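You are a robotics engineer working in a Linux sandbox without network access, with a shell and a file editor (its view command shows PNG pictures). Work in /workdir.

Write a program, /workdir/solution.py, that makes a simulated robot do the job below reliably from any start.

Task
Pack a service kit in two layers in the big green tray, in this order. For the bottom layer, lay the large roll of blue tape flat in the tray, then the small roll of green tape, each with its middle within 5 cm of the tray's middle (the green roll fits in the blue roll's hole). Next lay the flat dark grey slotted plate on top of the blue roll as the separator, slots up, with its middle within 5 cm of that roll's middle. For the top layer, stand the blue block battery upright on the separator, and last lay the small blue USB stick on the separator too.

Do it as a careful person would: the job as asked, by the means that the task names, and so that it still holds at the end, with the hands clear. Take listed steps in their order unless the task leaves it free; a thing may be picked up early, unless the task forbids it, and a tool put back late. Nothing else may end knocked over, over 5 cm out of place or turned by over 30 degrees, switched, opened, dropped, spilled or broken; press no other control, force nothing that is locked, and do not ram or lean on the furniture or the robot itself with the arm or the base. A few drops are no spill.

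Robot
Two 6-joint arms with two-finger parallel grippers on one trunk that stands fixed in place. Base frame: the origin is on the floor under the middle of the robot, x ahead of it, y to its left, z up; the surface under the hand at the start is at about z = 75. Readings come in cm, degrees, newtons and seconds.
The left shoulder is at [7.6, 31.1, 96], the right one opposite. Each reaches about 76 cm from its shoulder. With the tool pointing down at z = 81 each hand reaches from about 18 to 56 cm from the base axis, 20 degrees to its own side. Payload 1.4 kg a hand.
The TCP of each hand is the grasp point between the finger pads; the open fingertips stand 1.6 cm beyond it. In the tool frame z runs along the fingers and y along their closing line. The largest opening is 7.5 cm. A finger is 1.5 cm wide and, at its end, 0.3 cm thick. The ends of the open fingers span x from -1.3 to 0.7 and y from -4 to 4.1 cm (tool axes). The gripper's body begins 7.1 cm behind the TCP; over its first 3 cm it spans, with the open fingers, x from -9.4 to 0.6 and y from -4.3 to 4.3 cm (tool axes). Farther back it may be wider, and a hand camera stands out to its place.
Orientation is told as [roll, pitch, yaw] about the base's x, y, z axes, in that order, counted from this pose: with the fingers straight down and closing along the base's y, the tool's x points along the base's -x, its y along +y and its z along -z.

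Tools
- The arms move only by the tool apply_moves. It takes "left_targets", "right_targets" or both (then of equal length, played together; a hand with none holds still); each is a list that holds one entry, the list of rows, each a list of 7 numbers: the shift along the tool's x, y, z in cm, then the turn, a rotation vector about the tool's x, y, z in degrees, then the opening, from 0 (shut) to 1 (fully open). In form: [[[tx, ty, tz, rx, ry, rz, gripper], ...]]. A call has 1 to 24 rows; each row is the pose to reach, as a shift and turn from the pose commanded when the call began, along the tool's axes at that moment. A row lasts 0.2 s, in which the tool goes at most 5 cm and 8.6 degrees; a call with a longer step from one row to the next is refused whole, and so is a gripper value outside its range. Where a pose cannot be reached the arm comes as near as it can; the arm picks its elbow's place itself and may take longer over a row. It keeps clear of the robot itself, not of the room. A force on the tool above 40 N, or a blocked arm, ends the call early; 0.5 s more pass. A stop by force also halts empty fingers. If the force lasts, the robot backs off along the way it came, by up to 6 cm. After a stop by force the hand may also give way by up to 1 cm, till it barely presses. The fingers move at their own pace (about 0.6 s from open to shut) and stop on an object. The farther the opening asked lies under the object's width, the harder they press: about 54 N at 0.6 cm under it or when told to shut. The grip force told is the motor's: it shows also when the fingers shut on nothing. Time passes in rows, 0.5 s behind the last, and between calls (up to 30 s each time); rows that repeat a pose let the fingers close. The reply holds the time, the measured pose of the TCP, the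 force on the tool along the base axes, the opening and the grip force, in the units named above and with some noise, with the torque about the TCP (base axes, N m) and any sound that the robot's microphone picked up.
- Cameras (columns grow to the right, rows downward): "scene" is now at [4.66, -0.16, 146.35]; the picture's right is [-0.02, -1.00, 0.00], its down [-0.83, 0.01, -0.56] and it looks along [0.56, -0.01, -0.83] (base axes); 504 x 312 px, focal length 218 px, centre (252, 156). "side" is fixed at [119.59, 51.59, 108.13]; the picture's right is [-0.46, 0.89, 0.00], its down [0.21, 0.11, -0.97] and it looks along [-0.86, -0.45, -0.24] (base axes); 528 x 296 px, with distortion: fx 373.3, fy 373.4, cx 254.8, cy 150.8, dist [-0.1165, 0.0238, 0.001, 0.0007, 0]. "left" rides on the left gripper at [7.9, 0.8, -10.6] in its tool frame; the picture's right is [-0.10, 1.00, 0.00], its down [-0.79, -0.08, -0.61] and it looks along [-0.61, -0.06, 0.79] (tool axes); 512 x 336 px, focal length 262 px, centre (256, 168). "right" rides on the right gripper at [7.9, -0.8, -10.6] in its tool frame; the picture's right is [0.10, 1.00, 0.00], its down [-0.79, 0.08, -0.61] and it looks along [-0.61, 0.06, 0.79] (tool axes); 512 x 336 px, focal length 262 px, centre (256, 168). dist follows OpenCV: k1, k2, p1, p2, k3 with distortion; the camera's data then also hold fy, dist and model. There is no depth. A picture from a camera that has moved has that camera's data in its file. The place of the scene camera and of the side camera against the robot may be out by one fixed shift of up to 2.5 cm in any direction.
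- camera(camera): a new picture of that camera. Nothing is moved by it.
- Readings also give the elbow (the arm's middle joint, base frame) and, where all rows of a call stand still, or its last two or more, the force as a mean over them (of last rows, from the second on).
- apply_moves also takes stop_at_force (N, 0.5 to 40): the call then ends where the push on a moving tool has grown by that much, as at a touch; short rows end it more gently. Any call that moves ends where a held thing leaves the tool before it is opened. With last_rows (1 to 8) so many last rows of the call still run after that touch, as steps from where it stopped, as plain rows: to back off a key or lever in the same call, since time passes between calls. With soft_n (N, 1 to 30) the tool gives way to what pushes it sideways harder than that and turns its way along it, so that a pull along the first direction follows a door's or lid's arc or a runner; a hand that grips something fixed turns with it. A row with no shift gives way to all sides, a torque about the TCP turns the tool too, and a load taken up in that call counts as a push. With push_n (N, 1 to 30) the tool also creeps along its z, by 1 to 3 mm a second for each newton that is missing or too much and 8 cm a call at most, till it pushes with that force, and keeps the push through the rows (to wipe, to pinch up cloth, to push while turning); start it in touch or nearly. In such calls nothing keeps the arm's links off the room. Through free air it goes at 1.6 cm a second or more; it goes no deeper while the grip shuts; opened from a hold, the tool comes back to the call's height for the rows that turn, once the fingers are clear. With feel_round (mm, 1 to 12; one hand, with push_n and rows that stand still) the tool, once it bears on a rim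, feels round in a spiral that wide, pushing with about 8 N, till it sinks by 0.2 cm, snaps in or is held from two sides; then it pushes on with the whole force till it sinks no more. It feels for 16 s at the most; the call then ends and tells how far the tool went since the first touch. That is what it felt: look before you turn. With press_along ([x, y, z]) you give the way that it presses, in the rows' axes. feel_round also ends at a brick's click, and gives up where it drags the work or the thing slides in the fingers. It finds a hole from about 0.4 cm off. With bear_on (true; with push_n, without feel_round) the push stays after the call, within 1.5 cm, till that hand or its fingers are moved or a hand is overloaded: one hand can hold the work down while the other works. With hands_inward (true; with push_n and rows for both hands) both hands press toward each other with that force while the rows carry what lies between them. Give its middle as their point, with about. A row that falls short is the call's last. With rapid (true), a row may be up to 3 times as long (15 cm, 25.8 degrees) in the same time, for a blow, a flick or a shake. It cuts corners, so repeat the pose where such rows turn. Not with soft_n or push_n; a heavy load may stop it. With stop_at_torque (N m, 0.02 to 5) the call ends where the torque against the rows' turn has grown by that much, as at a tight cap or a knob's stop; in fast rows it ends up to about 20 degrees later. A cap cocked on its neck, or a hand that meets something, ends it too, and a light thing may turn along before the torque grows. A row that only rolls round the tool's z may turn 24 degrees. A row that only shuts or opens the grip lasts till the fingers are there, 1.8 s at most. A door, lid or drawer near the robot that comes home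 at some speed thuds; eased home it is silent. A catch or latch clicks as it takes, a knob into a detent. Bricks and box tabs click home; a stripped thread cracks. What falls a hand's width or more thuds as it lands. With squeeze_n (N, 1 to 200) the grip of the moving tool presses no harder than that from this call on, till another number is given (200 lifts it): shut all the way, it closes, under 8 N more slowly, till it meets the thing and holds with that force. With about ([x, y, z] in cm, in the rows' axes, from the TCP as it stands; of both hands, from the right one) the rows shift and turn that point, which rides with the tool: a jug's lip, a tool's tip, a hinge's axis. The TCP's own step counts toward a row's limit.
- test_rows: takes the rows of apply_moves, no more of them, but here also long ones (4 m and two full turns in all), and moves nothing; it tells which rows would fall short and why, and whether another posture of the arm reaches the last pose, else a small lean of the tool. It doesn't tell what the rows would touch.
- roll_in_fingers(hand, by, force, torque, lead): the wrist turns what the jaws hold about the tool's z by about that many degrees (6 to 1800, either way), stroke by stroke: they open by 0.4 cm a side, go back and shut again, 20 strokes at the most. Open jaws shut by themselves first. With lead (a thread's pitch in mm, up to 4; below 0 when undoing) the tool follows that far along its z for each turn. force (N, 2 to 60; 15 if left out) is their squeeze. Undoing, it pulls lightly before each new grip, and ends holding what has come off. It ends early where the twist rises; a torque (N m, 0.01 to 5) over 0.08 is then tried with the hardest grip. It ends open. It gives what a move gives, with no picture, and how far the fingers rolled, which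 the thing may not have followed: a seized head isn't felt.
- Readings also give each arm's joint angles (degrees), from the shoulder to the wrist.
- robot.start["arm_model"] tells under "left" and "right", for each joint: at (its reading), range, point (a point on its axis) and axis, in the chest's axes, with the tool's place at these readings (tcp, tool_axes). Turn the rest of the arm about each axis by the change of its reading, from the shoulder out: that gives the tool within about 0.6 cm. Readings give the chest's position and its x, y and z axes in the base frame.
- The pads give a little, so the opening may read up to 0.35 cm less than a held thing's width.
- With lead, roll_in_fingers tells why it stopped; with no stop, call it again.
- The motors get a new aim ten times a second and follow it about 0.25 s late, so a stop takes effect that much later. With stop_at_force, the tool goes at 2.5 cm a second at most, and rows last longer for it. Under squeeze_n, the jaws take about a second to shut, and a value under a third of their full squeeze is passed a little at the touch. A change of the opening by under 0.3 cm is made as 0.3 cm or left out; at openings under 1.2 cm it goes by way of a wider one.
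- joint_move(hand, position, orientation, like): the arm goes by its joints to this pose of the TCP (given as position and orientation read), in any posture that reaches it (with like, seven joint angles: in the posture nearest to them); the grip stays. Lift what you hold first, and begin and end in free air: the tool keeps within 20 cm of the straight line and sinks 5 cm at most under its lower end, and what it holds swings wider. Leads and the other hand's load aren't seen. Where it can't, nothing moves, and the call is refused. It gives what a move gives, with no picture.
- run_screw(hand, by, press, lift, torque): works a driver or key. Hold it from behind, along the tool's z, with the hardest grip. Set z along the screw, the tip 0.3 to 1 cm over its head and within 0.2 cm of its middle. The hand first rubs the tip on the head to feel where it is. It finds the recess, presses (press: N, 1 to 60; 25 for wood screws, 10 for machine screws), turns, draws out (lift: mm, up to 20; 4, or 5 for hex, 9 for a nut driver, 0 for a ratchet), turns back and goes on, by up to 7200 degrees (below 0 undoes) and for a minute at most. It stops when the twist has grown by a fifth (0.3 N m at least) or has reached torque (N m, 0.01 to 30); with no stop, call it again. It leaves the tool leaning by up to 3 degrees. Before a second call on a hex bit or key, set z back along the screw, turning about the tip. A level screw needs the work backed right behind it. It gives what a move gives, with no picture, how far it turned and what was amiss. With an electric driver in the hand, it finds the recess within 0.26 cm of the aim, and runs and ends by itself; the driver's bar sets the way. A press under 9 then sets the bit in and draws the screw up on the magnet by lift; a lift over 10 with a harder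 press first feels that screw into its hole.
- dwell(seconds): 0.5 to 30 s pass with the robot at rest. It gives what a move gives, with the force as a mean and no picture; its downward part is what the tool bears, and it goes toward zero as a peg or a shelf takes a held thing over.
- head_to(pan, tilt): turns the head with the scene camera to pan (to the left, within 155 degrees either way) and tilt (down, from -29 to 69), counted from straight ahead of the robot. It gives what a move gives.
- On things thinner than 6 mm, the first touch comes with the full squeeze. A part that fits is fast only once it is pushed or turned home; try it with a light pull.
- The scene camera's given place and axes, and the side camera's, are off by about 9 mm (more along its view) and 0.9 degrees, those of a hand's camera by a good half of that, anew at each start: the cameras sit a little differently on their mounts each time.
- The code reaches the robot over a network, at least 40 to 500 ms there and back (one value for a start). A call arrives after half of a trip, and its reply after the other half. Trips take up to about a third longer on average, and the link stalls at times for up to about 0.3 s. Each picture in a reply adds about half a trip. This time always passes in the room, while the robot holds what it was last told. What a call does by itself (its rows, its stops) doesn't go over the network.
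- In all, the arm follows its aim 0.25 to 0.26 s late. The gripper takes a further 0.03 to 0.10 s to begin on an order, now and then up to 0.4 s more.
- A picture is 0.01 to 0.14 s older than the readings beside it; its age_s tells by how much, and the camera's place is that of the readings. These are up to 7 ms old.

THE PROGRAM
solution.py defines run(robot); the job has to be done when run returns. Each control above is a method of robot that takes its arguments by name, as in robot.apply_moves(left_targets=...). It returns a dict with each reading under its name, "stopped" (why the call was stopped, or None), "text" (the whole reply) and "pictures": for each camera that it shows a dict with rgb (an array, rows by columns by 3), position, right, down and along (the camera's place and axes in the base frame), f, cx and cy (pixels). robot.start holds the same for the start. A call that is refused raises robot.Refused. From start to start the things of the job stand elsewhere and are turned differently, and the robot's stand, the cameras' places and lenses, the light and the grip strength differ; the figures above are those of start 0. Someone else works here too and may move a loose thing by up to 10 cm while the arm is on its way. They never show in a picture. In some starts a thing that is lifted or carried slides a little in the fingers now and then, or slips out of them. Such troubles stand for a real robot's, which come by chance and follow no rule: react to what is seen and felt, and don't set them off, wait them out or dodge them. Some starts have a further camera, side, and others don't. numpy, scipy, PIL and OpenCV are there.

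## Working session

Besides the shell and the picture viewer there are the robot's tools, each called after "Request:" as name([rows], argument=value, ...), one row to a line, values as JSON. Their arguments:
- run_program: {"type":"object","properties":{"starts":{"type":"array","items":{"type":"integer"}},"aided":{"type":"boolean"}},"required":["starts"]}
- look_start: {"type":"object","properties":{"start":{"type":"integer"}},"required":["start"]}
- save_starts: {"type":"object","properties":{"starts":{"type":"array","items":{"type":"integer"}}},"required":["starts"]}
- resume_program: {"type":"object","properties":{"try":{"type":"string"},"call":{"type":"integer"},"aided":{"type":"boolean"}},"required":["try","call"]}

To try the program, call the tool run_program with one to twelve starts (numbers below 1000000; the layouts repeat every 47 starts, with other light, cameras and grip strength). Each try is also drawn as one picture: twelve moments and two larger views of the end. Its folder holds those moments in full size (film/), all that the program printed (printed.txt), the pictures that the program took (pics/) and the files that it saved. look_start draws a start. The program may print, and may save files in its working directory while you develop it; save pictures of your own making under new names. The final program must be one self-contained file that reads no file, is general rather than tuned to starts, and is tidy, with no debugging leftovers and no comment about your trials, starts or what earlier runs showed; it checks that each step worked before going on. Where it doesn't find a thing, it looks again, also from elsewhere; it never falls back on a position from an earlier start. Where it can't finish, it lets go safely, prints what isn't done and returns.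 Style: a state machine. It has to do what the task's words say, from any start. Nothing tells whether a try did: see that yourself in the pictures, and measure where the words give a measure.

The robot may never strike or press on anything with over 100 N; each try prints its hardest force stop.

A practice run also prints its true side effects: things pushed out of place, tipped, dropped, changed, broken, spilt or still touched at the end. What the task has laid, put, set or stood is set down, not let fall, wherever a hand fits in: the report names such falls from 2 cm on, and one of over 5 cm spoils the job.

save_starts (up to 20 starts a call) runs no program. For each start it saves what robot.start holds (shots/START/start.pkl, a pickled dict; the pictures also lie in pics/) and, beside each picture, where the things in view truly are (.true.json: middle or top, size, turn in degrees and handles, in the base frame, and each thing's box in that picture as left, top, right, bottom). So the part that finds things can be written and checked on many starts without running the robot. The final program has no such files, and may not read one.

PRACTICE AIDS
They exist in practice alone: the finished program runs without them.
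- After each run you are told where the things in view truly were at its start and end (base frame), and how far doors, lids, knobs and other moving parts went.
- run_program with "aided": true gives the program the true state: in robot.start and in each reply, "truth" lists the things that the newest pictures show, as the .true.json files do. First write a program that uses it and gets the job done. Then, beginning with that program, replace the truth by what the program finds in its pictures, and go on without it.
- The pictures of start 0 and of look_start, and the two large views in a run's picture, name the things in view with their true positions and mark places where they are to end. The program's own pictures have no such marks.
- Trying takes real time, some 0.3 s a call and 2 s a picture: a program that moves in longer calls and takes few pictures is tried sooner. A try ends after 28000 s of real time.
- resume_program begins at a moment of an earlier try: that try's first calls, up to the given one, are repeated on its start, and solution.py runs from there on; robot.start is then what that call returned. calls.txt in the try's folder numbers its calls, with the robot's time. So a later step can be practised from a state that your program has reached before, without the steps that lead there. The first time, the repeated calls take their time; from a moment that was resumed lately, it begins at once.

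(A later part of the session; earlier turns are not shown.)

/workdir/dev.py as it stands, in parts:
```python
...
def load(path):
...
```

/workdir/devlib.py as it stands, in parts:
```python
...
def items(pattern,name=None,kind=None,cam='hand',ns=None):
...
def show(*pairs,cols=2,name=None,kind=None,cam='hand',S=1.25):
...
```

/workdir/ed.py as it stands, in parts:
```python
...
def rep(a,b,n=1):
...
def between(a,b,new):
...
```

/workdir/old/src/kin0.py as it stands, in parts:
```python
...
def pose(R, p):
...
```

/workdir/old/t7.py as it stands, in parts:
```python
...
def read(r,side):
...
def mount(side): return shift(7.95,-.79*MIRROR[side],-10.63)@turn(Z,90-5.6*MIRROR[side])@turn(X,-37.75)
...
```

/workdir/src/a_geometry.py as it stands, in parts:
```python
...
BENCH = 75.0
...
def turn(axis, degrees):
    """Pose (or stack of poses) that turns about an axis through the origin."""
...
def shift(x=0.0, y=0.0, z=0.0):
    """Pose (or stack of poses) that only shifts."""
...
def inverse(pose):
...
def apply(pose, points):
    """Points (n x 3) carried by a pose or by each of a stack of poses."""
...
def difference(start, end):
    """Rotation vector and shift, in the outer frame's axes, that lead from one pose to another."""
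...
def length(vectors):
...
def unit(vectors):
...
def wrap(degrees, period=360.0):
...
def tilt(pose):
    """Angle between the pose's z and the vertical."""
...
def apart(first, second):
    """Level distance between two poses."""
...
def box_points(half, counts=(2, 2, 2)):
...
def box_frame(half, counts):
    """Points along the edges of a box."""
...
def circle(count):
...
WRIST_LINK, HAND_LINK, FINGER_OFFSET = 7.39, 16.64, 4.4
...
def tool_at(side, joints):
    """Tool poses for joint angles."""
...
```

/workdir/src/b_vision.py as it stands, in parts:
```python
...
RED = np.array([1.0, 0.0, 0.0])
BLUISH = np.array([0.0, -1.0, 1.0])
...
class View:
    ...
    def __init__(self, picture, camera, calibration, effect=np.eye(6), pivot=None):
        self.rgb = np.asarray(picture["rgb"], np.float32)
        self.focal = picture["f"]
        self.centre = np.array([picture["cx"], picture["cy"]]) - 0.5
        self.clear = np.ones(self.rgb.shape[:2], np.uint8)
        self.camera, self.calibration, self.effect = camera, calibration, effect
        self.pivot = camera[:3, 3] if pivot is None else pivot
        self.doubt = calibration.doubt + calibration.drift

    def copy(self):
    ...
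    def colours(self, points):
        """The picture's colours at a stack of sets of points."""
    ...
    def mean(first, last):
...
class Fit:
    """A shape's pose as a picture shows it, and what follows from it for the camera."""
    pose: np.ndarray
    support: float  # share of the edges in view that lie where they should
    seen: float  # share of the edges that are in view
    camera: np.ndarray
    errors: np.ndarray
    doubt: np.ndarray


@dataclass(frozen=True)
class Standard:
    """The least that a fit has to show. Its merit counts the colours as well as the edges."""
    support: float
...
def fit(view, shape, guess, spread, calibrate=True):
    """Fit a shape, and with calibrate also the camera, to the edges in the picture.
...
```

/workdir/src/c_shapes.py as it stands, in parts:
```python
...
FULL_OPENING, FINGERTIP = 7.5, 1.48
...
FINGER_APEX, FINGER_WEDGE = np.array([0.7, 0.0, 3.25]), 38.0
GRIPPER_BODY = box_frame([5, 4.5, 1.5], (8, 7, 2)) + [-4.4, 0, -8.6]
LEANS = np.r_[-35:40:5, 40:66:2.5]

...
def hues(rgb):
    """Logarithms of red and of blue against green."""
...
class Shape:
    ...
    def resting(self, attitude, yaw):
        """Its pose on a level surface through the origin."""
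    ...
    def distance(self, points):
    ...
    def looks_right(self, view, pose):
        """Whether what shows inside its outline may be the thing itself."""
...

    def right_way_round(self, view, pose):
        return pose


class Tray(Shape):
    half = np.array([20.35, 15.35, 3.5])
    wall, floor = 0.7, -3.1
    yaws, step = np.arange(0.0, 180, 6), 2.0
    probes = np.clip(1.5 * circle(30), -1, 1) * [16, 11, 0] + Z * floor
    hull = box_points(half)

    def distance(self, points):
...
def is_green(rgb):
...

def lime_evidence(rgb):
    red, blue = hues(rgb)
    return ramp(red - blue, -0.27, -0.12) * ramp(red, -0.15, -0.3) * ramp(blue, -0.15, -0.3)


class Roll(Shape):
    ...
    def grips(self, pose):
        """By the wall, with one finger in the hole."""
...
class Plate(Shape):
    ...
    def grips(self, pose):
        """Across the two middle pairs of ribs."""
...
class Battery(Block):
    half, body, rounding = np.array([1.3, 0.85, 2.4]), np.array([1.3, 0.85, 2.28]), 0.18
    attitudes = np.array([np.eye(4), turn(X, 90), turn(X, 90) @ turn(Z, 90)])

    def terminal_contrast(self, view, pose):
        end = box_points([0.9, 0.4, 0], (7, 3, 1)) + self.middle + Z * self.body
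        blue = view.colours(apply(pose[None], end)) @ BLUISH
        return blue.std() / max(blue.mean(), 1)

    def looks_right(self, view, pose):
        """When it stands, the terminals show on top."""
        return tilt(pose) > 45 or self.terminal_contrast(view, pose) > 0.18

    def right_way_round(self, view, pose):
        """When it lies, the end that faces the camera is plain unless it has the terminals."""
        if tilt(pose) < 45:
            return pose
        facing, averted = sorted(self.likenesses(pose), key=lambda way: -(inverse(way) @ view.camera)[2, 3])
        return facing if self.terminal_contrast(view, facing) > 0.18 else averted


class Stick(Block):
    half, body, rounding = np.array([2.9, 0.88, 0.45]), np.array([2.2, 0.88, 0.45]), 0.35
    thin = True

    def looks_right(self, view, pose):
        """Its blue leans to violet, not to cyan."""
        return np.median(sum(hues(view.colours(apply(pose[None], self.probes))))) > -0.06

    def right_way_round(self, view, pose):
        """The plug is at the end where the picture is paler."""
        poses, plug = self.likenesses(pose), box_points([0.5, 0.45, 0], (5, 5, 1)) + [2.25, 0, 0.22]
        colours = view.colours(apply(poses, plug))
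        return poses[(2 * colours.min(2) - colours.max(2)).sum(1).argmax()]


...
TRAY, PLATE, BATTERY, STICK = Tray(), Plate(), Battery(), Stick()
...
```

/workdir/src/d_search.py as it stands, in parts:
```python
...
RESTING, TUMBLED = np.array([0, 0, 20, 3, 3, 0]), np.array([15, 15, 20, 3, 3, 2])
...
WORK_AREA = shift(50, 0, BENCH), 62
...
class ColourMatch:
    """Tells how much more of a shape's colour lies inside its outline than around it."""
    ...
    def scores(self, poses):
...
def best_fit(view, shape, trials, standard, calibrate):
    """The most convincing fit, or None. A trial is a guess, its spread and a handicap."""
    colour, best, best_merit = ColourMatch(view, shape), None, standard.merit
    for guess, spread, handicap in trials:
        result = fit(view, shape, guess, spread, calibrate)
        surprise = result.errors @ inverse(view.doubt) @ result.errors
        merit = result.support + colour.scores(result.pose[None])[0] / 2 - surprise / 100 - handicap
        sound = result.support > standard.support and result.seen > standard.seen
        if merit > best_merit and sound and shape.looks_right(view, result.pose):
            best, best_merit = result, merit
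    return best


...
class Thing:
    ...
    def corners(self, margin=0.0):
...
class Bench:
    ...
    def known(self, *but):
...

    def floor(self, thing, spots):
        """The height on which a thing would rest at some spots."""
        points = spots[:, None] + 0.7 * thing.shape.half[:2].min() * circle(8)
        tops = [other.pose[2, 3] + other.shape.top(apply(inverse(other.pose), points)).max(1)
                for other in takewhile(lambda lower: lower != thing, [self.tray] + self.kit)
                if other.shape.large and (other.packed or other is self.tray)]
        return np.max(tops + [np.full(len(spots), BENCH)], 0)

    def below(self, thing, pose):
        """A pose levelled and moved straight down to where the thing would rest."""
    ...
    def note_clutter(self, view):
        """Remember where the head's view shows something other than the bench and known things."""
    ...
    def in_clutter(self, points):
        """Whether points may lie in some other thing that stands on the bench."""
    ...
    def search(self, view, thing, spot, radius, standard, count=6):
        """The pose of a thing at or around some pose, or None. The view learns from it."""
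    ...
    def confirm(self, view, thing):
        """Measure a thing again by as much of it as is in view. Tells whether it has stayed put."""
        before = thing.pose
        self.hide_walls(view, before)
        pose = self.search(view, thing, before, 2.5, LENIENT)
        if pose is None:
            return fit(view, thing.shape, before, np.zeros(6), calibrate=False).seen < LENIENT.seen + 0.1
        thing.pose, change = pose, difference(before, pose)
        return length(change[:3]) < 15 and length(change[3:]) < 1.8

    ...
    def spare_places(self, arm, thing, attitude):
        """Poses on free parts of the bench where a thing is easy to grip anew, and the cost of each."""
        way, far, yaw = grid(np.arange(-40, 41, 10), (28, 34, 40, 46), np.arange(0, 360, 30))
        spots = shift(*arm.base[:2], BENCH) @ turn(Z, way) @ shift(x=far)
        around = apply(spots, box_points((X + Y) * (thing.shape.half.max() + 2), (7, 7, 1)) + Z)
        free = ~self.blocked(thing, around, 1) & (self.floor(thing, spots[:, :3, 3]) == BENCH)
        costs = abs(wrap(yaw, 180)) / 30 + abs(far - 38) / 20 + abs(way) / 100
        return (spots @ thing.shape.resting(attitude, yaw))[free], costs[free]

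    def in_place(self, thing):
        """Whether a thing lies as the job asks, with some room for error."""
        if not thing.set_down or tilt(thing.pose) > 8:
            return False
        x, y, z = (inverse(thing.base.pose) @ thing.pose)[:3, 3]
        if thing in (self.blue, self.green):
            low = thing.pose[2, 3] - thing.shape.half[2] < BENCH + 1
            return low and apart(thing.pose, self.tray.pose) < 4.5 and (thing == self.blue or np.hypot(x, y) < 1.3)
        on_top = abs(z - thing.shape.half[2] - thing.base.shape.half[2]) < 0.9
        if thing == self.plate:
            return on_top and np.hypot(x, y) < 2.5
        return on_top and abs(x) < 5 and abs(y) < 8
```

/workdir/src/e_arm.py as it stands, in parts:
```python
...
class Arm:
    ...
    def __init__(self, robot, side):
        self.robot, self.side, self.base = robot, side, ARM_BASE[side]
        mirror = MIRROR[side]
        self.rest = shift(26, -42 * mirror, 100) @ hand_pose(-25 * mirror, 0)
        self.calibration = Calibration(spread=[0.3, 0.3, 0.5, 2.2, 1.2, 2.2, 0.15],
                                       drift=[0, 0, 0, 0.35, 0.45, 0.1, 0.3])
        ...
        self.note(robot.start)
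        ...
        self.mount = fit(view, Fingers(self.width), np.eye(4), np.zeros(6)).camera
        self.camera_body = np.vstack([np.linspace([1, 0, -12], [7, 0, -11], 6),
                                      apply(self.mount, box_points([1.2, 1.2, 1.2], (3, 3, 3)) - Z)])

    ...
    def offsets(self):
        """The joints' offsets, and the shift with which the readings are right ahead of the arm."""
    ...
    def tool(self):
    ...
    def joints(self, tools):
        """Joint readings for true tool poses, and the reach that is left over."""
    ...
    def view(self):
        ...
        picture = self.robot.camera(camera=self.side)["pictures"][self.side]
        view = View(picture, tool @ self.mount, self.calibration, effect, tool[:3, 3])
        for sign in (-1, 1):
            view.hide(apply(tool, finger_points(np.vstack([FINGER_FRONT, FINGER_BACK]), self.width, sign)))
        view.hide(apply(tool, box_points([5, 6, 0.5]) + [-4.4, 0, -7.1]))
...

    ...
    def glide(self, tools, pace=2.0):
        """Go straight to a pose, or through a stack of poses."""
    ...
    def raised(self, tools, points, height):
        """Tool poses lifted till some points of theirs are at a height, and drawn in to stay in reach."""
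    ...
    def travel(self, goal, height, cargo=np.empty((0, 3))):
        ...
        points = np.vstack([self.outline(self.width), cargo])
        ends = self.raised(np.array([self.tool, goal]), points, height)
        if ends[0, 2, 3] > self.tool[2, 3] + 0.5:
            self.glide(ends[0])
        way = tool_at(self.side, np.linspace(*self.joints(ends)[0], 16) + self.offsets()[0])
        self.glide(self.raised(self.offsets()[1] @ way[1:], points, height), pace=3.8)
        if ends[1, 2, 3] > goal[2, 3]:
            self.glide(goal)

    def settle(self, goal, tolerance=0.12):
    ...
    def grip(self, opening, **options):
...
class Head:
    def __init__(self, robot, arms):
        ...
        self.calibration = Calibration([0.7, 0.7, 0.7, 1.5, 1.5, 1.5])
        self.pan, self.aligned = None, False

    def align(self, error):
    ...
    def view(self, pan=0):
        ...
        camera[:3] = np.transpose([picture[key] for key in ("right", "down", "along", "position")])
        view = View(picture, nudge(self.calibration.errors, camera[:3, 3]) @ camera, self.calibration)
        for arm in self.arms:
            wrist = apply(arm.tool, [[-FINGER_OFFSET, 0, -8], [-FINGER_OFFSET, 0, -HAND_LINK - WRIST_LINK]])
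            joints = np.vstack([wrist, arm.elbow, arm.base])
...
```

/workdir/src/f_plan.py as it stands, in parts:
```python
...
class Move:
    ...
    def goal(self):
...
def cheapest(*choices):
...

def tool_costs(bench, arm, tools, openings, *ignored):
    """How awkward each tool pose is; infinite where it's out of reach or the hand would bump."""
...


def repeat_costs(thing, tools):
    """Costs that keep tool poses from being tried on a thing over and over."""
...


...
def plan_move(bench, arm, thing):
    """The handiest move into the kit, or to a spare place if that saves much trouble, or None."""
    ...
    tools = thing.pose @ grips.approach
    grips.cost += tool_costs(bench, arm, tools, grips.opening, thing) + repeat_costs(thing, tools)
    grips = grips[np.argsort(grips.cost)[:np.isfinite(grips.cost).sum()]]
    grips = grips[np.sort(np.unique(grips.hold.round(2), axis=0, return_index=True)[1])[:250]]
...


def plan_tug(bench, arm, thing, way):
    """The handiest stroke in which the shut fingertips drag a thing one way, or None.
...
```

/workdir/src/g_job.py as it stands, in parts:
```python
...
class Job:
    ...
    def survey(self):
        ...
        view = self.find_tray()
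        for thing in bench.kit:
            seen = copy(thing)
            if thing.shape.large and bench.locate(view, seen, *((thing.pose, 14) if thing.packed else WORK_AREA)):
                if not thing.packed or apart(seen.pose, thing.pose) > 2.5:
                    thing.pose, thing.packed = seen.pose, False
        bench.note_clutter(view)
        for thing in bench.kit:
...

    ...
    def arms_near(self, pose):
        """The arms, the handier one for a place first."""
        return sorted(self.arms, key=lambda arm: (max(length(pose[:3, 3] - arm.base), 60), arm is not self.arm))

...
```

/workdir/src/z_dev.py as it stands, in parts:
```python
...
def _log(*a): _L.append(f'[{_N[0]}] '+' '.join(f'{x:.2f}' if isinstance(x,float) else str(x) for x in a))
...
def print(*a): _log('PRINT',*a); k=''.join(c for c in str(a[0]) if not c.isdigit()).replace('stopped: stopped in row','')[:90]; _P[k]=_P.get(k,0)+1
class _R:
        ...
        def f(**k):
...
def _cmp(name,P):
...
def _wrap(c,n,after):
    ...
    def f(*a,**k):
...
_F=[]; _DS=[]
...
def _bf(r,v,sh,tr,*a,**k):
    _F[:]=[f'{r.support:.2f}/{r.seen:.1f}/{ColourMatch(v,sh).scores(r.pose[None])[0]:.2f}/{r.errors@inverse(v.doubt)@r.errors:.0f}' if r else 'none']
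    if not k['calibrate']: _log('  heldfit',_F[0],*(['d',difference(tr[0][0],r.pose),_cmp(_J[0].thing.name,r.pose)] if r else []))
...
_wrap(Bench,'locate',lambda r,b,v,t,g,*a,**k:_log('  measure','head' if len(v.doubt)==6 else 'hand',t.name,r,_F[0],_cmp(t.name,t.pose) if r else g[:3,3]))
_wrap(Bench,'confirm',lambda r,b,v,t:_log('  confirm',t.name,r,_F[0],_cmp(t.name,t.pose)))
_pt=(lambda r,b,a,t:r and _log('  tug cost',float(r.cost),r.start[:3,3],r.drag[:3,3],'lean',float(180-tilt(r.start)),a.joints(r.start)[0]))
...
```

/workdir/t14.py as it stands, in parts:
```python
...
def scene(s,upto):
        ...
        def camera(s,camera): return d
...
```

```bash
cd /workdir && cp -r src old/src_013 && python3 - <<'EOF'
from ed import *
# battery ends
between('''    def terminal_contrast(self''','''

class Stick(Block)''','''    def right_way_round(self, view, pose):
        """The end that faces the camera is plain unless it has the terminals, which also glint from the side."""
        poses = pose @ shift(*self.middle) @ turn(X, np.array([0, 180])) @ shift(*-self.middle)
        end = box_points([0.9, 0.4, 0], (7, 3, 1)) + self.middle + Z * self.body
        facing = unit((inverse(poses) @ view.camera)[:, :3, 3] - end.mean(0))[:, 2]
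        if facing.max() > 0.3:
            blue = view.colours(apply(poses, end))[facing.argmax()] @ BLUISH
            return poses[facing.argmax() if blue.std() > 0.22 * blue.mean() else facing.argmin()]
        glint = np.percentile(view.colours(apply(poses, end + 0.25 * Z)) @ RED, 85, axis=1)
        return poses[(glint * [1.15, 1]).argmax()]
''')
rep('''    attitudes = np.array([np.eye(4), turn(X, 90), turn(X, 90) @ turn(Z, 90)])''','''    attitudes = np.array([np.eye(4), turn(Y, -90) @ turn(Z, 90), turn(Y, -90)])''')
rep('''np.array([2.2, 0.88, 0.45]), 0.35
''','''np.array([2.2, 0.88, 0.45]), 0.35
    attitudes = turn(X, np.array([0, 90]))
''')
rep('''        thing.pose, change = pose, difference(before, pose)
''','''        thing.pose = thing.shape.right_way_round(view, pose) if thing.handled else pose
        change = difference(before, thing.pose)
''')
# plausibility
between('''        merit = result.support + colour.scores''','''    return best
''','''        tint = colour.scores(result.pose[None])[0]
        merit = result.support + tint / 2 - surprise / 100 - handicap
        sound = result.support > standard.support and result.seen > standard.seen and tint > standard.tint
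        possible = apply(result.pose, shape.hull)[:, 2].min() > BENCH - 0.7 and shape.looks_right(view, result.pose)
        if merit > best_merit and sound and possible:
            best, best_merit = result, merit
''')
rep('''    seen: float
    merit: float


STRICT, LENIENT, IN_HAND = Standard(0.75, 0.75, 1.1), Standard(0.65, 0.3, 0.65), Standard(0.65, 0.15, 0.6)
''','''    seen: float
    tint: float
    merit: float


STRICT = Standard(support=0.75, seen=0.75, tint=0.15, merit=1.1)
LENIENT = Standard(support=0.65, seen=0.3, tint=0.15, merit=0.65)
IN_HAND = Standard(support=0.65, seen=0.15, tint=-1.0, merit=0.6)
''')
rep('''            return on_top and np.hypot(x, y) < 2.5''','''            return on_top and np.hypot(x, y) < 3.5''')
# hand model
rep('''GRIPPER_BODY = box_frame([5, 4.5, 1.5], (8, 7, 2)) + [-4.4, 0, -8.6]
''','''GRIPPER_BODY = np.vstack([box_frame([5, 4.5, 1.5], (8, 7, 2)) - 8.6 * Z]
                         + [3.6 * circle(6) - behind * Z for behind in np.arange(11.5, 18, 1.5)]) - FINGER_OFFSET * X
''')
between('def tool_costs(','def repeat_costs','''def tool_costs(bench, arm, tools, openings, thing, *supports):
    """How awkward each tool pose is; infinite where it's out of reach or the hand would bump.

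    The hand may touch the thing, and the fingertips also its supports.
    """
    slack = np.minimum(arm.slack(tools), arm.slack(shift(z=9) @ tools) + 1.2)
    costs, fine = np.full(len(tools), np.inf), slack > 0.5
    tools, outline = tools[fine], arm.outline(np.broadcast_to(openings, fine.shape)[fine])
    points, tips = apply(tools, outline), outline[..., 2] > -3
    room = np.minimum(bench.distance(points, thing), points[..., 2] - BENCH - 0.5)
    room[tips] = bench.distance(points[tips], thing, *supports)
    sure = (room - 0.05 * length(outline)).min(1)
    cramped = np.where(room.min(1) > 0.25, np.maximum(1.7 - sure, 0) ** 2 + 8 * np.maximum(0.4 - sure, 0), np.inf)
    wrist = abs(arm.joints(tools)[0][:, 4:] - [90, 0])
    strained = np.maximum(1.5 - slack[fine], 0) + (wrist / 150 + np.maximum(wrist - [30, 75], 0) ** 2 / 400).sum(1)
    line_of_sight = apply(tools, np.linspace(arm.mount[:3, 3], FINGERTIP * Z, 14))
    blind = (bench.distance(line_of_sight, thing, *supports) < 0.2).any(1)
    costs[fine] = cramped + strained + 1.5 * blind + np.sqrt(bench.in_clutter(points).sum(1))
    return costs


''')
rep('''    grips.cost += tool_costs(bench, arm, tools, grips.opening, thing) + repeat_costs(thing, tools)
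''','''    grips.cost += tool_costs(bench, arm, tools, grips.opening, thing, *bench.under(thing)) + repeat_costs(thing, tools)
''')
rep('''    def floor(self, thing, spots):''','''    def under(self, thing):
        """The things that lie lower than one."""
        bottom = thing.corners()[:, 2].min()
        return [other for other in self.known(thing) if other.corners()[:, 2].max() < bottom + 0.8]

    def floor(self, thing, spots):''')
# lift straight first
rep('''        ends = self.raised(np.array([self.tool, goal]), points, height)
        if ends[0, 2, 3] > self.tool[2, 3] + 0.5:
            self.glide(ends[0])
        way = tool_at(self.side, np.linspace(*self.joints(ends)[0], 16) + self.offsets()[0])
        self.glide(self.raised(self.offsets()[1] @ way[1:], points, height), pace=3.8)
        if ends[1, 2, 3] > goal[2, 3]:
            self.glide(goal)
''','''        rise, drop = (self.raised(end, points, height - np.array([7, 5, 2.5, 0])) for end in (self.tool, goal))
        if rise[-1, 2, 3] > self.tool[2, 3] + 0.5:
            self.glide(rise[rise[:, 2, 3] > self.tool[2, 3] + 0.5])
        way = tool_at(self.side, np.linspace(*self.joints(np.array([rise[-1], drop[-1]]))[0], 16) + self.offsets()[0])
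        self.glide(self.raised(self.offsets()[1] @ way[1:], points, height), pace=3.8)
        if drop[-1, 2, 3] > goal[2, 3]:
            self.glide(np.array([*drop[drop[:, 2, 3] > goal[2, 3] + 0.5][::-1], goal]))
''')
rep('''        return sorted(self.arms, key=lambda arm: (max(length(pose[:3, 3] - arm.base), 60), arm is not self.arm))''',
'''        near = 68 if self.thing.handled else 60
        return sorted(self.arms, key=lambda arm: (max(length(pose[:3, 3] - arm.base), near), arm is not self.arm))''')
rep('''        costs = abs(wrap(yaw, 180)) / 30 + abs(far''','''        costs = abs(wrap(yaw, 180)) / 45 + abs(wrap(yaw)) / 90 + abs(far''')
rep('''        for thing in bench.kit:
            seen = copy(thing)
''','''        for thing in bench.kit[2 if bench.plate.packed else 0:]:
            seen = copy(thing)
''')
EOF
grep -h "measure\|confirm" runs/01[123]*/log.txt | grep True | grep -o "[01]\.[0-9][0-9]/[01]\.[0-9]/-\?[01]\.[0-9]*" | awk -F/ '$3<0.25' | sort -t/ -k3 | tr '\n' ' '; cat t14.py
```

```text
0.81/0.9/0.00 0.82/1.0/0.00 0.84/1.0/0.00 0.88/1.0/0.00 0.92/1.0/0.00 1.00/0.9/0.00 1.00/1.0/0.00 1.00/1.0/0.00 1.00/1.0/0.16 0.80/0.4/0.19 1.00/1.0/0.23 import sys
exec(open('devlib.py').read())
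def scene(s,upto):
    d=pickle.load(open(f'shots/{s}/start.pkl','rb')); tr=truth(s)
    class R:
        start=d
        def head_to(s,**k): pass
        def camera(s,camera): return d
    j=Job(R()); b=j.bench
    for t in [b.tray]+b.kit: t.pose=[p for n,p in tr.items() if NAMES[n] is t.shape][0]
    b.note_clutter(j.head.view())
    for t in b.kit[:upto]:
        p,c=b.places(t); t.pose=p[np.broadcast_to(c,len(p)).argmin()]; t.packed=True
    return j,b,b.kit[upto],j.arms[1]
def desc(b,a,t,T,op):
    P=apply(T,a.outline(op)); return f'lean {180-tilt(T):.0f} q{a.joints(T)[0][[2,4,5]].round()} room {b.distance(P,t).min():.1f} clut {b.in_clutter(P).sum()}'
if __name__=='__main__':
  for s in map(int,sys.argv[2:]):
    j,b,t,a=scene(s,int(sys.argv[1])); t0=time.time(); m=plan_move(b,a,t); t1=time.time(); k=cheapest(*(plan_tug(b,a,t,w) for w in circle(12))) if not m or m.cost>4.5 else None
    print(s,f'{t1-t0:.1f}s/{time.time()-t1:.1f}s', m and f'MOVE {m.cost:.1f} {"" if m.base else "RELAY "}w{m.grip.width:.1f} sk{length(difference(m.grip.approach,m.grip.hold)[:3]):.0f} '+desc(b,a,t,t.pose@m.grip.approach,m.grip.opening), k and f'TUG {k.cost:.1f} {k.drag[:2,3].round(1)} '+desc(b,a,t,k.start,0.) or '')
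```

```bash
cd /workdir && grep "measure\|confirm" runs/01[123]*/log.txt | grep True | grep "/0.00/\|/0.1[0-9]/" | sed 's/  */ /g; s/runs.//; s/.log.txt//' | cut -c1-170; (python3 t14.py 4 0 1 2 3 4 5 6 7 8 9 10 11 12 13 14 15 16 17 > /tmp/a.txt & python3 t14.py 4 18 19 20 21 22 23 24 25 26 27 28 29 30 31 32 33 34 35 > /tmp/b.txt; wait; cat /tmp/a.txt /tmp/b.txt | sed 's/  */ /g')
```

```text
011_start4:[58] measure hand green roll True 1.00/1.0/0.00/0 [44.8 48.42 75.95] yaw 0 tilt 0 ERR [-0.1 0.12 0.05] yaw -2 truetilt 0
011_start4:[62] confirm green roll True 1.00/0.9/0.00/0 [44.89 48.54 75.95] yaw 0 tilt 0 ERR [-0.01 0.24 0.05] yaw -2 truetilt 0
012_start29:[226] measure hand slotted plate True 0.80/0.4/0.19/5 [45.58 1.16 78.4 ] yaw 12 tilt 0 ERR [ 0.28 0.96 -0. ] yaw 180 truetilt 0
013_start34:[134] measure head green roll True 0.88/1.0/0.00/0 [42.01 9.51 76.22] yaw -29 tilt 69 ERR [-1.09 0.61 -0.08] yaw -98 truetilt 0
013_start34:[139] measure head green roll True 0.82/1.0/0.00/0 [42.01 9.51 76.15] yaw -29 tilt 69 ERR [-1.09 0.61 -0.15] yaw -98 truetilt 0
013_start35:[158] measure head green roll True 0.84/1.0/0.00/0 [48.47 3.82 75.82] yaw -44 tilt 62 ERR [-0.53 -1.58 -0.48] yaw -141 truetilt 0
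013_start35:[542] measure head blue roll True 0.81/0.9/0.00/0 [54.12 9. 76.65] yaw -34 tilt 67 ERR [4.02 3.7 0.05] yaw 179 truetilt 0
013_start48:[7] measure hand blue roll True 1.00/1.0/0.16/4 [54.45 27.06 76.25] yaw -0 tilt 0 ERR [ 0.05 -0.14 0.05] yaw -92 truetilt 0
013_start54:[291] confirm battery True 1.00/1.0/0.00/0 [48.79 -1.4 79.75] yaw 11 tilt 90 ERR [ 0.09 0.1 -0.05] yaw 179 truetilt 90
013_start55:[232] measure head green roll True 0.92/1.0/0.00/0 [54.61 5.35 75.65] yaw -33 tilt 55 ERR [-1.29 -0.55 -0.65] yaw -53 truetilt 0
0 0.2s/0.0s MOVE 2.9 w1.8 sk12 lean 35 q[ 44. 113. 37.] room 7.2 clut 0 
1 0.2s/0.0s MOVE 4.5 w1.8 sk24 lean 42 q[ 35. 64. -32.] room 2.0 clut 0 
2 0.0s/2.2s MOVE 11.2 w1.8 sk0 lean 48 q[33. 98. 7.] room 1.6 clut 0 TUG 7.2 [-4.8 -2.8] lean 60 q[ 45. 62. -78.] room 1.0 clut 0
3 0.0s/1.9s MOVE 14.0 w5.8 sk0 lean 53 q[38. 91. 1.] room 18.2 clut 0 TUG 4.8 [-5.5 0. ] lean 55 q[ 44. 93. -58.] room 14.7 clut 0
4 0.1s/1.3s None TUG 9.2 [-5.5 0. ] lean 55 q[ 30. 77. -69.] room 1.0 clut 0
5 0.1s/2.2s MOVE 7.2 w1.8 sk36 lean 48 q[31. 87. -3.] room 6.4 clut 0 TUG 4.7 [-4.8 -2.8] lean 50 q[ 42. 80. -69.] room 3.2 clut 0
6 0.2s/4.3s MOVE 5.0 w5.8 sk12 lean 40 q[52. 93. 3.] room 2.9 clut 0 TUG 4.0 [-4.8 -2.8] lean 40 q[40. 90. -0.] room 3.7 clut 0
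7 0.4s/0.0s MOVE 2.5 w5.8 sk0 lean 20 q[56. 92. 6.] room 1.5 clut 0 
8 0.1s/0.0s MOVE 3.7 w5.8 sk0 lean 30 q[48. 97. 12.] room 7.6 clut 0 
9 0.2s/3.9s MOVE 5.6 w1.8 sk24 lean 45 q[ 39. 64. -29.] room 4.6 clut 0 TUG 4.6 [-4.8 -2.8] lean 45 q[ 38. 81. -39.] room 4.9 clut 0
10 0.3s/0.0s MOVE 2.5 w5.8 sk0 lean 25 q[ 45. 79. -24.] room 3.7 clut 0 
11 0.3s/0.0s MOVE 2.2 w1.8 sk12 lean 25 q[44. 88. -5.] room 3.2 clut 0 
12 0.5s/0.0s MOVE 1.8 w1.8 sk0 lean 15 q[ 56. 102. 53.] room 6.2 clut 0 
13 0.3s/0.0s MOVE 3.0 w1.8 sk36 lean 20 q[49. 94. 11.] room 2.4 clut 0 
14 0.3s/0.0s MOVE 2.4 w1.8 sk0 lean 30 q[ 53. 83. -13.] room 15.1 clut 0 
15 0.3s/0.0s MOVE 2.4 w1.8 sk0 lean 20 q[50. 92. 4.] room 9.5 clut 0 
16 0.2s/4.0s MOVE 7.4 w1.8 sk36 lean 40 q[ 47. 75. -19.] room 1.1 clut 3 TUG 4.3 [-4.8 -2.8] lean 45 q[ 43. 68. -54.] room 1.2 clut 0
17 0.2s/0.0s MOVE 3.4 w5.8 sk0 lean 42 q[ 47. 65. -30.] room 10.0 clut 0 
18 0.2s/0.0s MOVE 2.0 w1.8 sk0 lean 25 q[47. 93. 6.] room 7.4 clut 0 
19 0.0s/2.1s MOVE 9.0 w5.8 sk12 lean 48 q[ 35. 75. -14.] room 1.4 clut 1 TUG 9.7 [-4.8 -2.8] lean 50 q[45. 87. 58.] room 1.4 clut 9
20 0.5s/0.0s MOVE 2.2 w5.8 sk0 lean 20 q[47. 92. 7.] room 9.1 clut 0 
21 0.1s/0.0s MOVE 3.5 w5.8 sk0 lean 40 q[47. 89. -1.] room 1.7 clut 0 
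22 0.7s/0.0s MOVE 1.6 w1.8 sk0 lean 15 q[ 73. 84. -22.] room 11.2 clut 0 
23 0.0s/1.6s MOVE 18.7 w1.8 sk24 lean 50 q[ 35. 112. 20.] room 0.5 clut 5 TUG 23.5 [4.8 2.7] lean 50 q[69. 71. 74.] room 0.4 clut 0
24 0.3s/0.0s MOVE 2.6 w5.8 sk0 lean 30 q[55. 97. 12.] room 3.5 clut 0 
25 0.7s/0.0s MOVE 1.8 w1.8 sk0 lean 15 q[ 82. 103. 60.] room 9.4 clut 0 
26 0.3s/0.0s MOVE 3.0 w5.8 sk0 lean 35 q[ 49. 63. -46.] room 6.8 clut 0 
27 0.5s/0.0s MOVE 2.6 w5.8 sk0 lean 20 q[ 75. 71. -68.] room 2.0 clut 0 
28 0.3s/0.0s MOVE 3.3 w1.8 sk12 lean 25 q[ 53. 72. -44.] room 2.4 clut 0 
29 0.2s/0.0s MOVE 4.0 w1.8 sk24 lean 42 q[ 37. 108. 21.] room 7.8 clut 0 
30 0.2s/0.0s MOVE 2.9 w1.8 sk24 lean 30 q[ 44. 77. -24.] room 11.0 clut 0 
31 0.8s/0.0s MOVE 2.3 w1.8 sk12 lean 15 q[105. 76. -72.] room 1.7 clut 0 
32 0.1s/2.8s MOVE 7.9 w1.8 sk24 lean 48 q[32. 87. -3.] room 1.7 clut 0 TUG 4.8 [-5.5 0. ] lean 55 q[ 51. 62. -82.] room 2.9 clut 0
33 0.2s/0.0s MOVE 4.5 w1.8 sk24 lean 42 q[ 41. 56. -47.] room 2.7 clut 0 
34 0.2s/0.0s MOVE 2.7 w1.8 sk0 lean 35 q[ 45. 71. -29.] room 10.5 clut 0 
35 0.3s/0.0s MOVE 2.5 w5.8 sk0 lean 30 q[56. 86. -7.] room 5.7 clut 0 
```

```bash
cd /workdir && python3 - <<'EOF'
from ed import *
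rep('''    seen: float
    tint: float
    merit: float


STRICT = Standard(support=0.75, seen=0.75, tint=0.15, merit=1.1)
LENIENT = Standard(support=0.65, seen=0.3, tint=0.15, merit=0.65)
IN_HAND = Standard(support=0.65, seen=0.15, tint=-1.0, merit=0.6)
''','''    seen: float
    merit: float


STRICT = Standard(support=0.75, seen=0.75, merit=1.1)
LENIENT = Standard(support=0.65, seen=0.3, merit=0.65)
IN_HAND = Standard(support=0.65, seen=0.15, merit=0.6)
''')
rep('''        tint = colour.scores(result.pose[None])[0]
        merit = result.support + tint / 2 -''','''        merit = result.support + colour.scores(result.pose[None])[0] / 2 -''')
rep(' and tint > standard.tint','')
between('''        for thing in bench.kit[2 if bench.plate.packed else 0:]:''','''        bench.note_clutter(view)''','''        for thing in [bench.plate] if bench.plate.packed else [bench.blue, bench.green, bench.plate]:
            pose = bench.search(view, thing, *((thing.pose, 14, STRICT) if thing.packed else (*WORK_AREA, LENIENT)))
            if pose is not None and (not thing.packed or apart(pose, thing.pose) > 2.5):
                thing.pose, thing.packed = pose, False
''')
EOF
python3 - <<'EOF'
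exec(open('devlib.py').read())
show(('011_start4',[58]),('013_start48',[7]),('013_start54',[291]),cols=3,S=1)
for pat,n in (('011_start4',58),('013_start48',7),('013_start54',291)):
    for e in items(pat,ns=[n]):
        v=e['view']; sh=e['thing'].shape; p=e['bench'].search(v,e['thing'],e['guesses'][0],3,LENIENT); c=v.colours(apply(p[None],sh.probes))[0]
        print(np.median(c,0),np.median(hues(c),1),np.median(v.rgb.reshape(-1,3),0))
EOF
```

```text
[ 75.27 155.72  97.37] [-0.66 -0.43] [100. 170. 159.]
[ 77.4  121.5  195.58] [-0.41  0.47] [ 92. 150. 133.]
[253.05 254.51 254.14] [-0.  0.] [138. 198. 170.]
```

View /workdir/v/a.png

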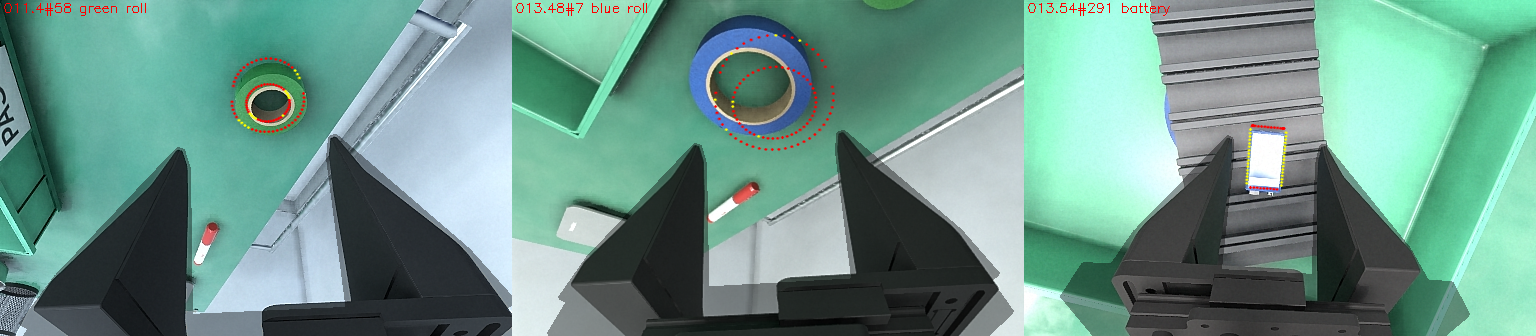

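```bash
cd /workdir && python3 - <<'EOF'
from ed import *
rep('''        merit = result.support + colour.scores(result.pose[None])[0] / 2 -''','''        apparent = view.camera @ inverse(result.camera) @ result.pose
        merit = result.support + colour.scores(apparent[None])[0] / 2 -''')
rep('shape.looks_right(view, result.pose)','shape.looks_right(view, apparent)')
rep("ColourMatch(v,sh).scores(r.pose[None])","ColourMatch(v,sh).scores((v.camera@inverse(r.camera)@r.pose)[None])")
rep("_wrap(Bench,'confirm'","_wrap(Bench,'search',lambda r,b,v,t,g,*a,**k:len(v.doubt)==6 and t.name!='green tray' and _log('  measure head',t.name,r is not None,_F[0],_cmp(t.name,r)))\n_wrap(Bench,'confirm'")
EOF
cat > t20.py <<'EOF'
exec(open('devlib.py').read())
R={}
for cam in ('head','hand'):
  seen=set()
  for e in items('01[123]*',None,'rest',cam):
    k=(e['tag'].split('#')[0],e['name'])
    if k in seen or e['true'] is None or e['thing'].handled or e['name']=='green tray': continue
    v=e['view']; sh=e['thing'].shape; r=fit(v,sh,e['bench'].below(e['thing'],e['true']),RESTING)
    if r.support<.8 or r.seen<.7: continue
    seen.add(k); v.camera=r.camera
    c=np.median(hues(v.colours(apply(r.pose[None],sh.probes))[0]),1); g=v.rgb[(hues(v.rgb)[0]<-.2)&(hues(v.rgb)[1]<.05)&(v.clear>0)]; b=np.median(hues(g),1)
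    R.setdefault((cam,e['name']),[]).append([*c,c[0]-c[1],*b,b[0]-b[1],c[0]-c[1]-b[0]+b[1]])
for k,A in R.items():
    print(k,len(A)); print(np.percentile(A,[0,50,100],axis=0))
EOF
python3 t20.py
```

```text
('head', 'blue roll') 32
[[-0.46  0.34 -0.96 -0.55 -0.25 -0.45 -0.56]
 [-0.35  0.45 -0.8  -0.48 -0.17 -0.3  -0.48]
 [-0.26  0.53 -0.64 -0.41 -0.06 -0.16 -0.38]]
('head', 'slotted plate') 32
[[-0.13 -0.05 -0.21 -0.55 -0.25 -0.45  0.22]
 [-0.05  0.02 -0.06 -0.48 -0.17 -0.3   0.24]
 [ 0.02  0.13  0.08 -0.41 -0.06 -0.16  0.26]]
('head', 'green roll') 31
[[-0.58 -0.56 -0.17 -0.55 -0.25 -0.45  0.27]
 [-0.46 -0.47  0.01 -0.48 -0.17 -0.3   0.31]
 [-0.36 -0.33  0.17 -0.41 -0.06 -0.16  0.37]]
('hand', 'blue roll') 32
[[-0.47  0.43 -1.03 -0.54 -0.23 -0.45 -0.62]
 [-0.4   0.49 -0.88 -0.48 -0.14 -0.32 -0.58]
 [-0.34  0.56 -0.77 -0.41 -0.09 -0.21 -0.54]]
('hand', 'green roll') 32
[[-0.66 -0.56 -0.24 -0.6  -0.24 -0.46  0.21]
 [-0.58 -0.49 -0.09 -0.52 -0.15 -0.35  0.26]
 [-0.51 -0.41  0.05 -0.41 -0.09 -0.23  0.28]]
('hand', 'slotted plate') 30
[[-0.09 -0.07 -0.16 -0.53 -0.25 -0.41  0.22]
 [-0.06  0.03 -0.09 -0.48 -0.16 -0.33  0.23]
 [ 0.02  0.08  0.08 -0.41 -0.12 -0.16  0.26]]
('hand', 'battery') 32
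[[-0.55  0.24 -1.01 -0.59 -0.25 -0.45 -0.64]
 [-0.43  0.41 -0.81 -0.49 -0.17 -0.32 -0.5 ]
 [-0.22  0.5  -0.55 -0.39 -0.12 -0.14 -0.24]]
('hand', 'USB stick') 32
[[-0.38  0.31 -0.82 -0.56 -0.25 -0.39 -0.51]
 [-0.3   0.4  -0.7  -0.47 -0.16 -0.31 -0.41]
 [-0.24  0.46 -0.55 -0.38 -0.11 -0.13 -0.23]]
```

```bash
cd /workdir && cat > t21.py <<'EOF'
exec(open('devlib.py').read())
def est(rgb):
    r,b=hues(np.float32(rgb)); m=(r<-.25)&(b<.05); return [np.median(r[m]),np.median(b[m]),m.mean()]
R=[]
for d in sorted(glob.glob('runs/01[23]*')):
    rec=pickle.load(open(d+'/rec.pkl','rb'))
    for side in ('left','right'):
        p0=np.float32(rec[0][2]['pictures'][side]['rgb']); f=p0[260:330,150:420].reshape(-1,3); f=f[f[:,1]<70]
        later=[est(r['pictures'][side]['rgb'])[:2] for c,k,r in rec if c=='camera' and side in r['pictures']]
        R.append([*est(p0),*np.median(hues(f),1),*later[0],*later[1],*later[2],*later[5]])
R=np.array(R); print(R[:14]); print('start-later',(R[:,:2]-R[:,5:7]).std(0),'fingers',(R[:,3:5]-R[:,5:7]).std(0),'raw',R[:,5:7].std(0),'later-later',(R[:,5:7]-R[:,11:13]).std(0))
EOF
python3 t21.py
```

```text
[[-0.56 -0.15  0.35 -0.1   0.03 -0.52 -0.14 -0.5  -0.14 -0.51 -0.15 -0.65 -0.2 ]
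 [-0.47 -0.2   0.52  0.   -0.03 -0.44 -0.19 -0.36 -0.16 -0.6  -0.24 -0.46 -0.2 ]
 [-0.48 -0.2   0.4   0.01 -0.02 -0.43 -0.19 -0.4  -0.18 -0.58 -0.24 -0.41 -0.18]
 [-0.51 -0.23  0.61  0.03 -0.04 -0.43 -0.2  -0.37 -0.19 -0.61 -0.27 -0.4  -0.2 ]
 [-0.5  -0.18  0.54 -0.01  0.   -0.48 -0.16 -0.45 -0.16 -0.47 -0.17 -0.6  -0.21]
 [-0.48 -0.18  0.59  0.    0.   -0.45 -0.17 -0.43 -0.17 -0.64 -0.23 -0.43 -0.16]
 [-0.47 -0.14  0.31 -0.04  0.03 -0.44 -0.14 -0.46 -0.14 -0.58 -0.18 -0.49 -0.15]
 [-0.54 -0.15  0.58 -0.06  0.02 -0.47 -0.13 -0.45 -0.13 -0.64 -0.18 -0.49 -0.13]
 [-0.56 -0.15  0.63 -0.06  0.03 -0.49 -0.13 -0.48 -0.12 -0.64 -0.18 -0.51 -0.13]
 [-0.54 -0.15  0.59 -0.07  0.03 -0.53 -0.14 -0.51 -0.14 -0.7  -0.2  -0.51 -0.14]
 [-0.55 -0.12  0.46 -0.07  0.05 -0.53 -0.11 -0.52 -0.11 -0.64 -0.16 -0.53 -0.11]
 [-0.51 -0.16  0.39 -0.06  0.   -0.56 -0.17 -0.56 -0.19 -0.57 -0.17 -0.54 -0.17]
 [-0.51 -0.17  0.41 -0.07  0.   -0.49 -0.16 -0.47 -0.16 -0.62 -0.2  -0.5  -0.17]
 [-0.53 -0.17  0.63 -0.06  0.   -0.49 -0.16 -0.51 -0.17 -0.63 -0.21 -0.64 -0.21]]
start-later [0.03 0.01] fingers [0.02 0.01] raw [0.04 0.03] later-later [0.07 0.02]
```

```bash
cd /workdir && python3 - <<'EOF'
from ed import *
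rep('''def lime_evidence(rgb):''','''def white_balance(picture):
    """Gains for red, green and blue that undo a camera's warm or cold cast, judged by the green bench."""
    rgb = np.float32(picture["rgb"])
    red, blue = hues(rgb[is_green(rgb)])
    warmth = np.clip(np.median(np.append(red - blue + 0.32, 0)), -0.2, 0.2)
    return np.exp([-warmth / 2, 0, warmth / 2])


def lime_evidence(rgb):''')
rep('''        self.camera_body = np.vstack(''','''        self.gains = white_balance(robot.start["pictures"][side])
        self.camera_body = np.vstack(''')
rep('''effect, tool[:3, 3])
''','''effect, tool[:3, 3])
        view.rgb *= self.gains
''')
rep('''        self.pan, self.aligned = None, False
''','''        self.gains = white_balance(robot.start["pictures"]["scene"])
        self.pan, self.aligned = None, False
''')
rep('''@ camera, self.calibration)
''','''@ camera, self.calibration)
        view.rgb *= self.gains
''')
rep('self.rgb = np.asarray(picture["rgb"], np.float32)','self.rgb = np.array(picture["rgb"], np.float32)')
EOF
cat > t22.py <<'EOF'
# offline: plan sequences for fallen things
import sys
src=open('t14.py').read().split("if __name__")[0]; exec(src)
k=int(sys.argv[1]); rng=np.random.default_rng(int(sys.argv[2]))
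for it in range(int(sys.argv[3])):
    s=rng.integers(36); j,b,t,a=scene(s,k); t.handled=True; j.thing=t; j.arm=a
    att=rng.integers(len(t.shape.attitudes)) if k==3 else int(rng.random()<.15)
    while True:
        f=rng.uniform(0,1.1); p=t.pose[:3,3]*(1-f)+f*b.plate.pose[:3,3]+rng.normal(0,3,3); p[2]=b.floor(t,p[None])[0]
        P=shift(*p)@t.shape.resting(t.shape.attitudes[att],rng.uniform(0,360))
        if b.distance(apply(P,box_points(t.shape.half,(5,5,5))),t).min()>-.05: break
    t.pose=P; out=f'{s} att{att} z{p[2]:.1f} wall {TRAY.distance(apply(inverse(b.tray.pose),p[None]))[0]:.1f} r{length(p-a.base):.0f}:'
    for step in range(5):
        for arm in j.arms_near(t.pose):
            c=plan_move(b,arm,t)
            if not c or c.cost>5: c=cheapest(c,*(plan_tug(b,arm,t,w) for w in circle(12)))
            if c: break
        if not c: out+=' NONE'; break
        j.arm=arm
        if isinstance(c,Stroke): out+=f' tug{arm.side[0]} {c.cost:.1f}'; t.pose=c.drag@t.pose; continue
        T=t.pose@c.grip.approach; U=c.goal@c.grip.hold
        out+=f" {'MOVE' if c.base else 'relay'}{arm.side[0]} {c.cost:.1f} (room {b.distance(apply(T,arm.outline(c.grip.opening)),t,*b.under(t)).min():.1f})"
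        if c.base: break
        t.pose=c.goal; out+=f't{tilt(t.pose):.0f}'
    print(out,flush=True)
EOF
(python3 t22.py 3 1 26 > /tmp/a.txt & python3 t22.py 4 2 22 > /tmp/b.txt; wait; cat /tmp/a.txt; echo; cat /tmp/b.txt)
```

```text
17 att1 z78.9 wall 10.3 r59: relayr 11.7 (room 3.1)t90 MOVEr 7.1 (room 19.4)
9 att2 z75.4 wall 3.1 r51: tugr 18.8 relayr 14.4 (room 0.7)t90 tugr 7.9 MOVEr 5.3 (room 8.1)
29 att0 z78.9 wall 11.4 r51: MOVEr 1.4 (room 6.9)
32 att0 z75.0 wall 5.6 r47: MOVEr 1.8 (room 1.6)
26 att2 z78.9 wall 6.4 r51: MOVEr 5.0 (room 2.5)
15 att1 z75.0 wall 7.0 r61: MOVEr 10.6 (room 1.1)
15 att0 z78.9 wall 4.2 r54: MOVEr 2.1 (room 1.2)
7 att1 z78.9 wall 14.4 r53: MOVEr 4.8 (room 4.3)
30 att2 z78.9 wall 4.5 r52: MOVEr 9.2 (room 0.8)
14 att2 z75.0 wall 5.2 r49: relayr 11.0 (room 1.6)t90 tugr 7.8 MOVEr 5.2 (room 10.3)
32 att0 z75.4 wall 1.7 r48: MOVEr 7.5 (room 0.4)
9 att0 z75.4 wall 6.2 r45: MOVEr 3.0 (room 0.7)
16 att0 z75.4 wall 1.4 r53: MOVEr 8.8 (room 0.3)
18 att0 z75.0 wall 9.3 r47: MOVEr 1.8 (room 5.9)
0 att2 z78.9 wall 9.2 r54: MOVEr 6.5 (room 3.1)
9 att1 z75.0 wall 6.3 r51: MOVEr 5.9 (room 4.3)
4 att1 z78.9 wall 10.5 r57: relayr 8.9 (room 5.6)t90 relayr 8.6 (room 19.4)t90 relayr 8.6 (room 19.4)t90 relayr 8.6 (room 19.4)t90 relayr 8.6 (room 19.4)t90
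1 att0 z75.0 wall 3.4 r54: MOVEr 2.4 (room 1.2)
31 att2 z78.9 wall 11.9 r43: MOVEr 5.2 (room 8.6)
12 att1 z78.9 wall 9.6 r53: MOVEr 6.9 (room 2.3)
3 att2 z75.0 wall 10.0 r49: MOVEr 4.7 (room 7.0)
33 att0 z78.9 wall 11.4 r49: MOVEr 1.3 (room 6.1)
21 att1 z75.4 wall 2.1 r53: relayr 21.0 (room 0.3)t90 MOVEr 5.8 (room 16.6)
24 att2 z75.4 wall 2.5 r51: relayr 14.6 (room 0.7)t90 tugr 7.7 MOVEr 5.1 (room 5.4)
0 att0 z75.0 wall 10.7 r52: MOVEr 2.1 (room 6.6)
13 att0 z78.9 wall 11.5 r47: MOVEr 1.2 (room 7.2)

30 att0 z78.9 wall 12.8 r53: MOVEr 1.5 (room 4.3)
9 att1 z75.0 wall 0.3 r60: relayr 20.8 (room 0.4)t90 relayr 10.3 (room 6.4)t90 relayr 10.3 (room 6.4)t90 relayr 10.3 (room 6.4)t90 relayr 10.3 (room 6.4)t90
24 att0 z75.4 wall 4.2 r52: MOVEr 4.0 (room 0.9)
24 att0 z75.4 wall 1.8 r48: MOVEr 2.9 (room 1.2)
16 att0 z78.9 wall 13.1 r53: MOVEr 2.0 (room 2.7)
31 att0 z78.9 wall 10.0 r46: MOVEr 1.5 (room 3.8)
18 att0 z75.4 wall 6.0 r58: tugr 5.2 MOVEr 3.8 (room 0.9)
1 att0 z78.9 wall 12.3 r52: MOVEr 1.8 (room 4.9)
28 att1 z75.0 wall 7.9 r62: relayr 11.1 (room 3.1)t90 relayr 10.3 (room 6.0)t90 relayr 10.3 (room 6.0)t90 relayr 10.3 (room 6.0)t90 relayr 10.3 (room 6.0)t90
21 att0 z75.4 wall 3.7 r62: tugr 6.5 MOVEr 4.5 (room 1.0)
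6 att0 z75.0 wall 13.1 r66: tugr 4.0 MOVEr 2.5 (room 2.9)
18 att0 z78.9 wall 11.7 r52: MOVEr 1.8 (room 3.9)
18 att1 z78.9 wall 9.5 r56: relayr 10.8 (room 1.2)t90 relayr 8.4 (room 6.1)t90 relayr 8.4 (room 6.1)t90 relayr 8.4 (room 6.1)t90 relayr 8.4 (room 6.1)t90
3 att0 z75.0 wall 4.1 r60: MOVEr 3.9 (room 1.3)
27 att0 z78.9 wall 11.1 r55: MOVEr 2.7 (room 1.4)
10 att0 z78.9 wall 12.5 r50: MOVEr 1.9 (room 5.4)
29 att1 z75.0 wall 7.1 r60: tugr 11.5 relayr 9.1 (room 2.0)t90 relayr 8.3 (room 10.3)t90 relayr 8.3 (room 10.3)t90 relayr 8.3 (room 10.3)t90
22 att0 z75.4 wall 2.4 r48: MOVEr 8.3 (room 0.5)
1 att1 z75.0 wall 6.3 r67: NONE
34 att0 z75.0 wall 4.9 r60: MOVEr 3.3 (room 1.5)
5 att0 z75.4 wall 1.6 r64: MOVEr 11.7 (room 0.3)
33 att0 z78.9 wall 8.4 r54: MOVEr 1.7 (room 3.6)
```

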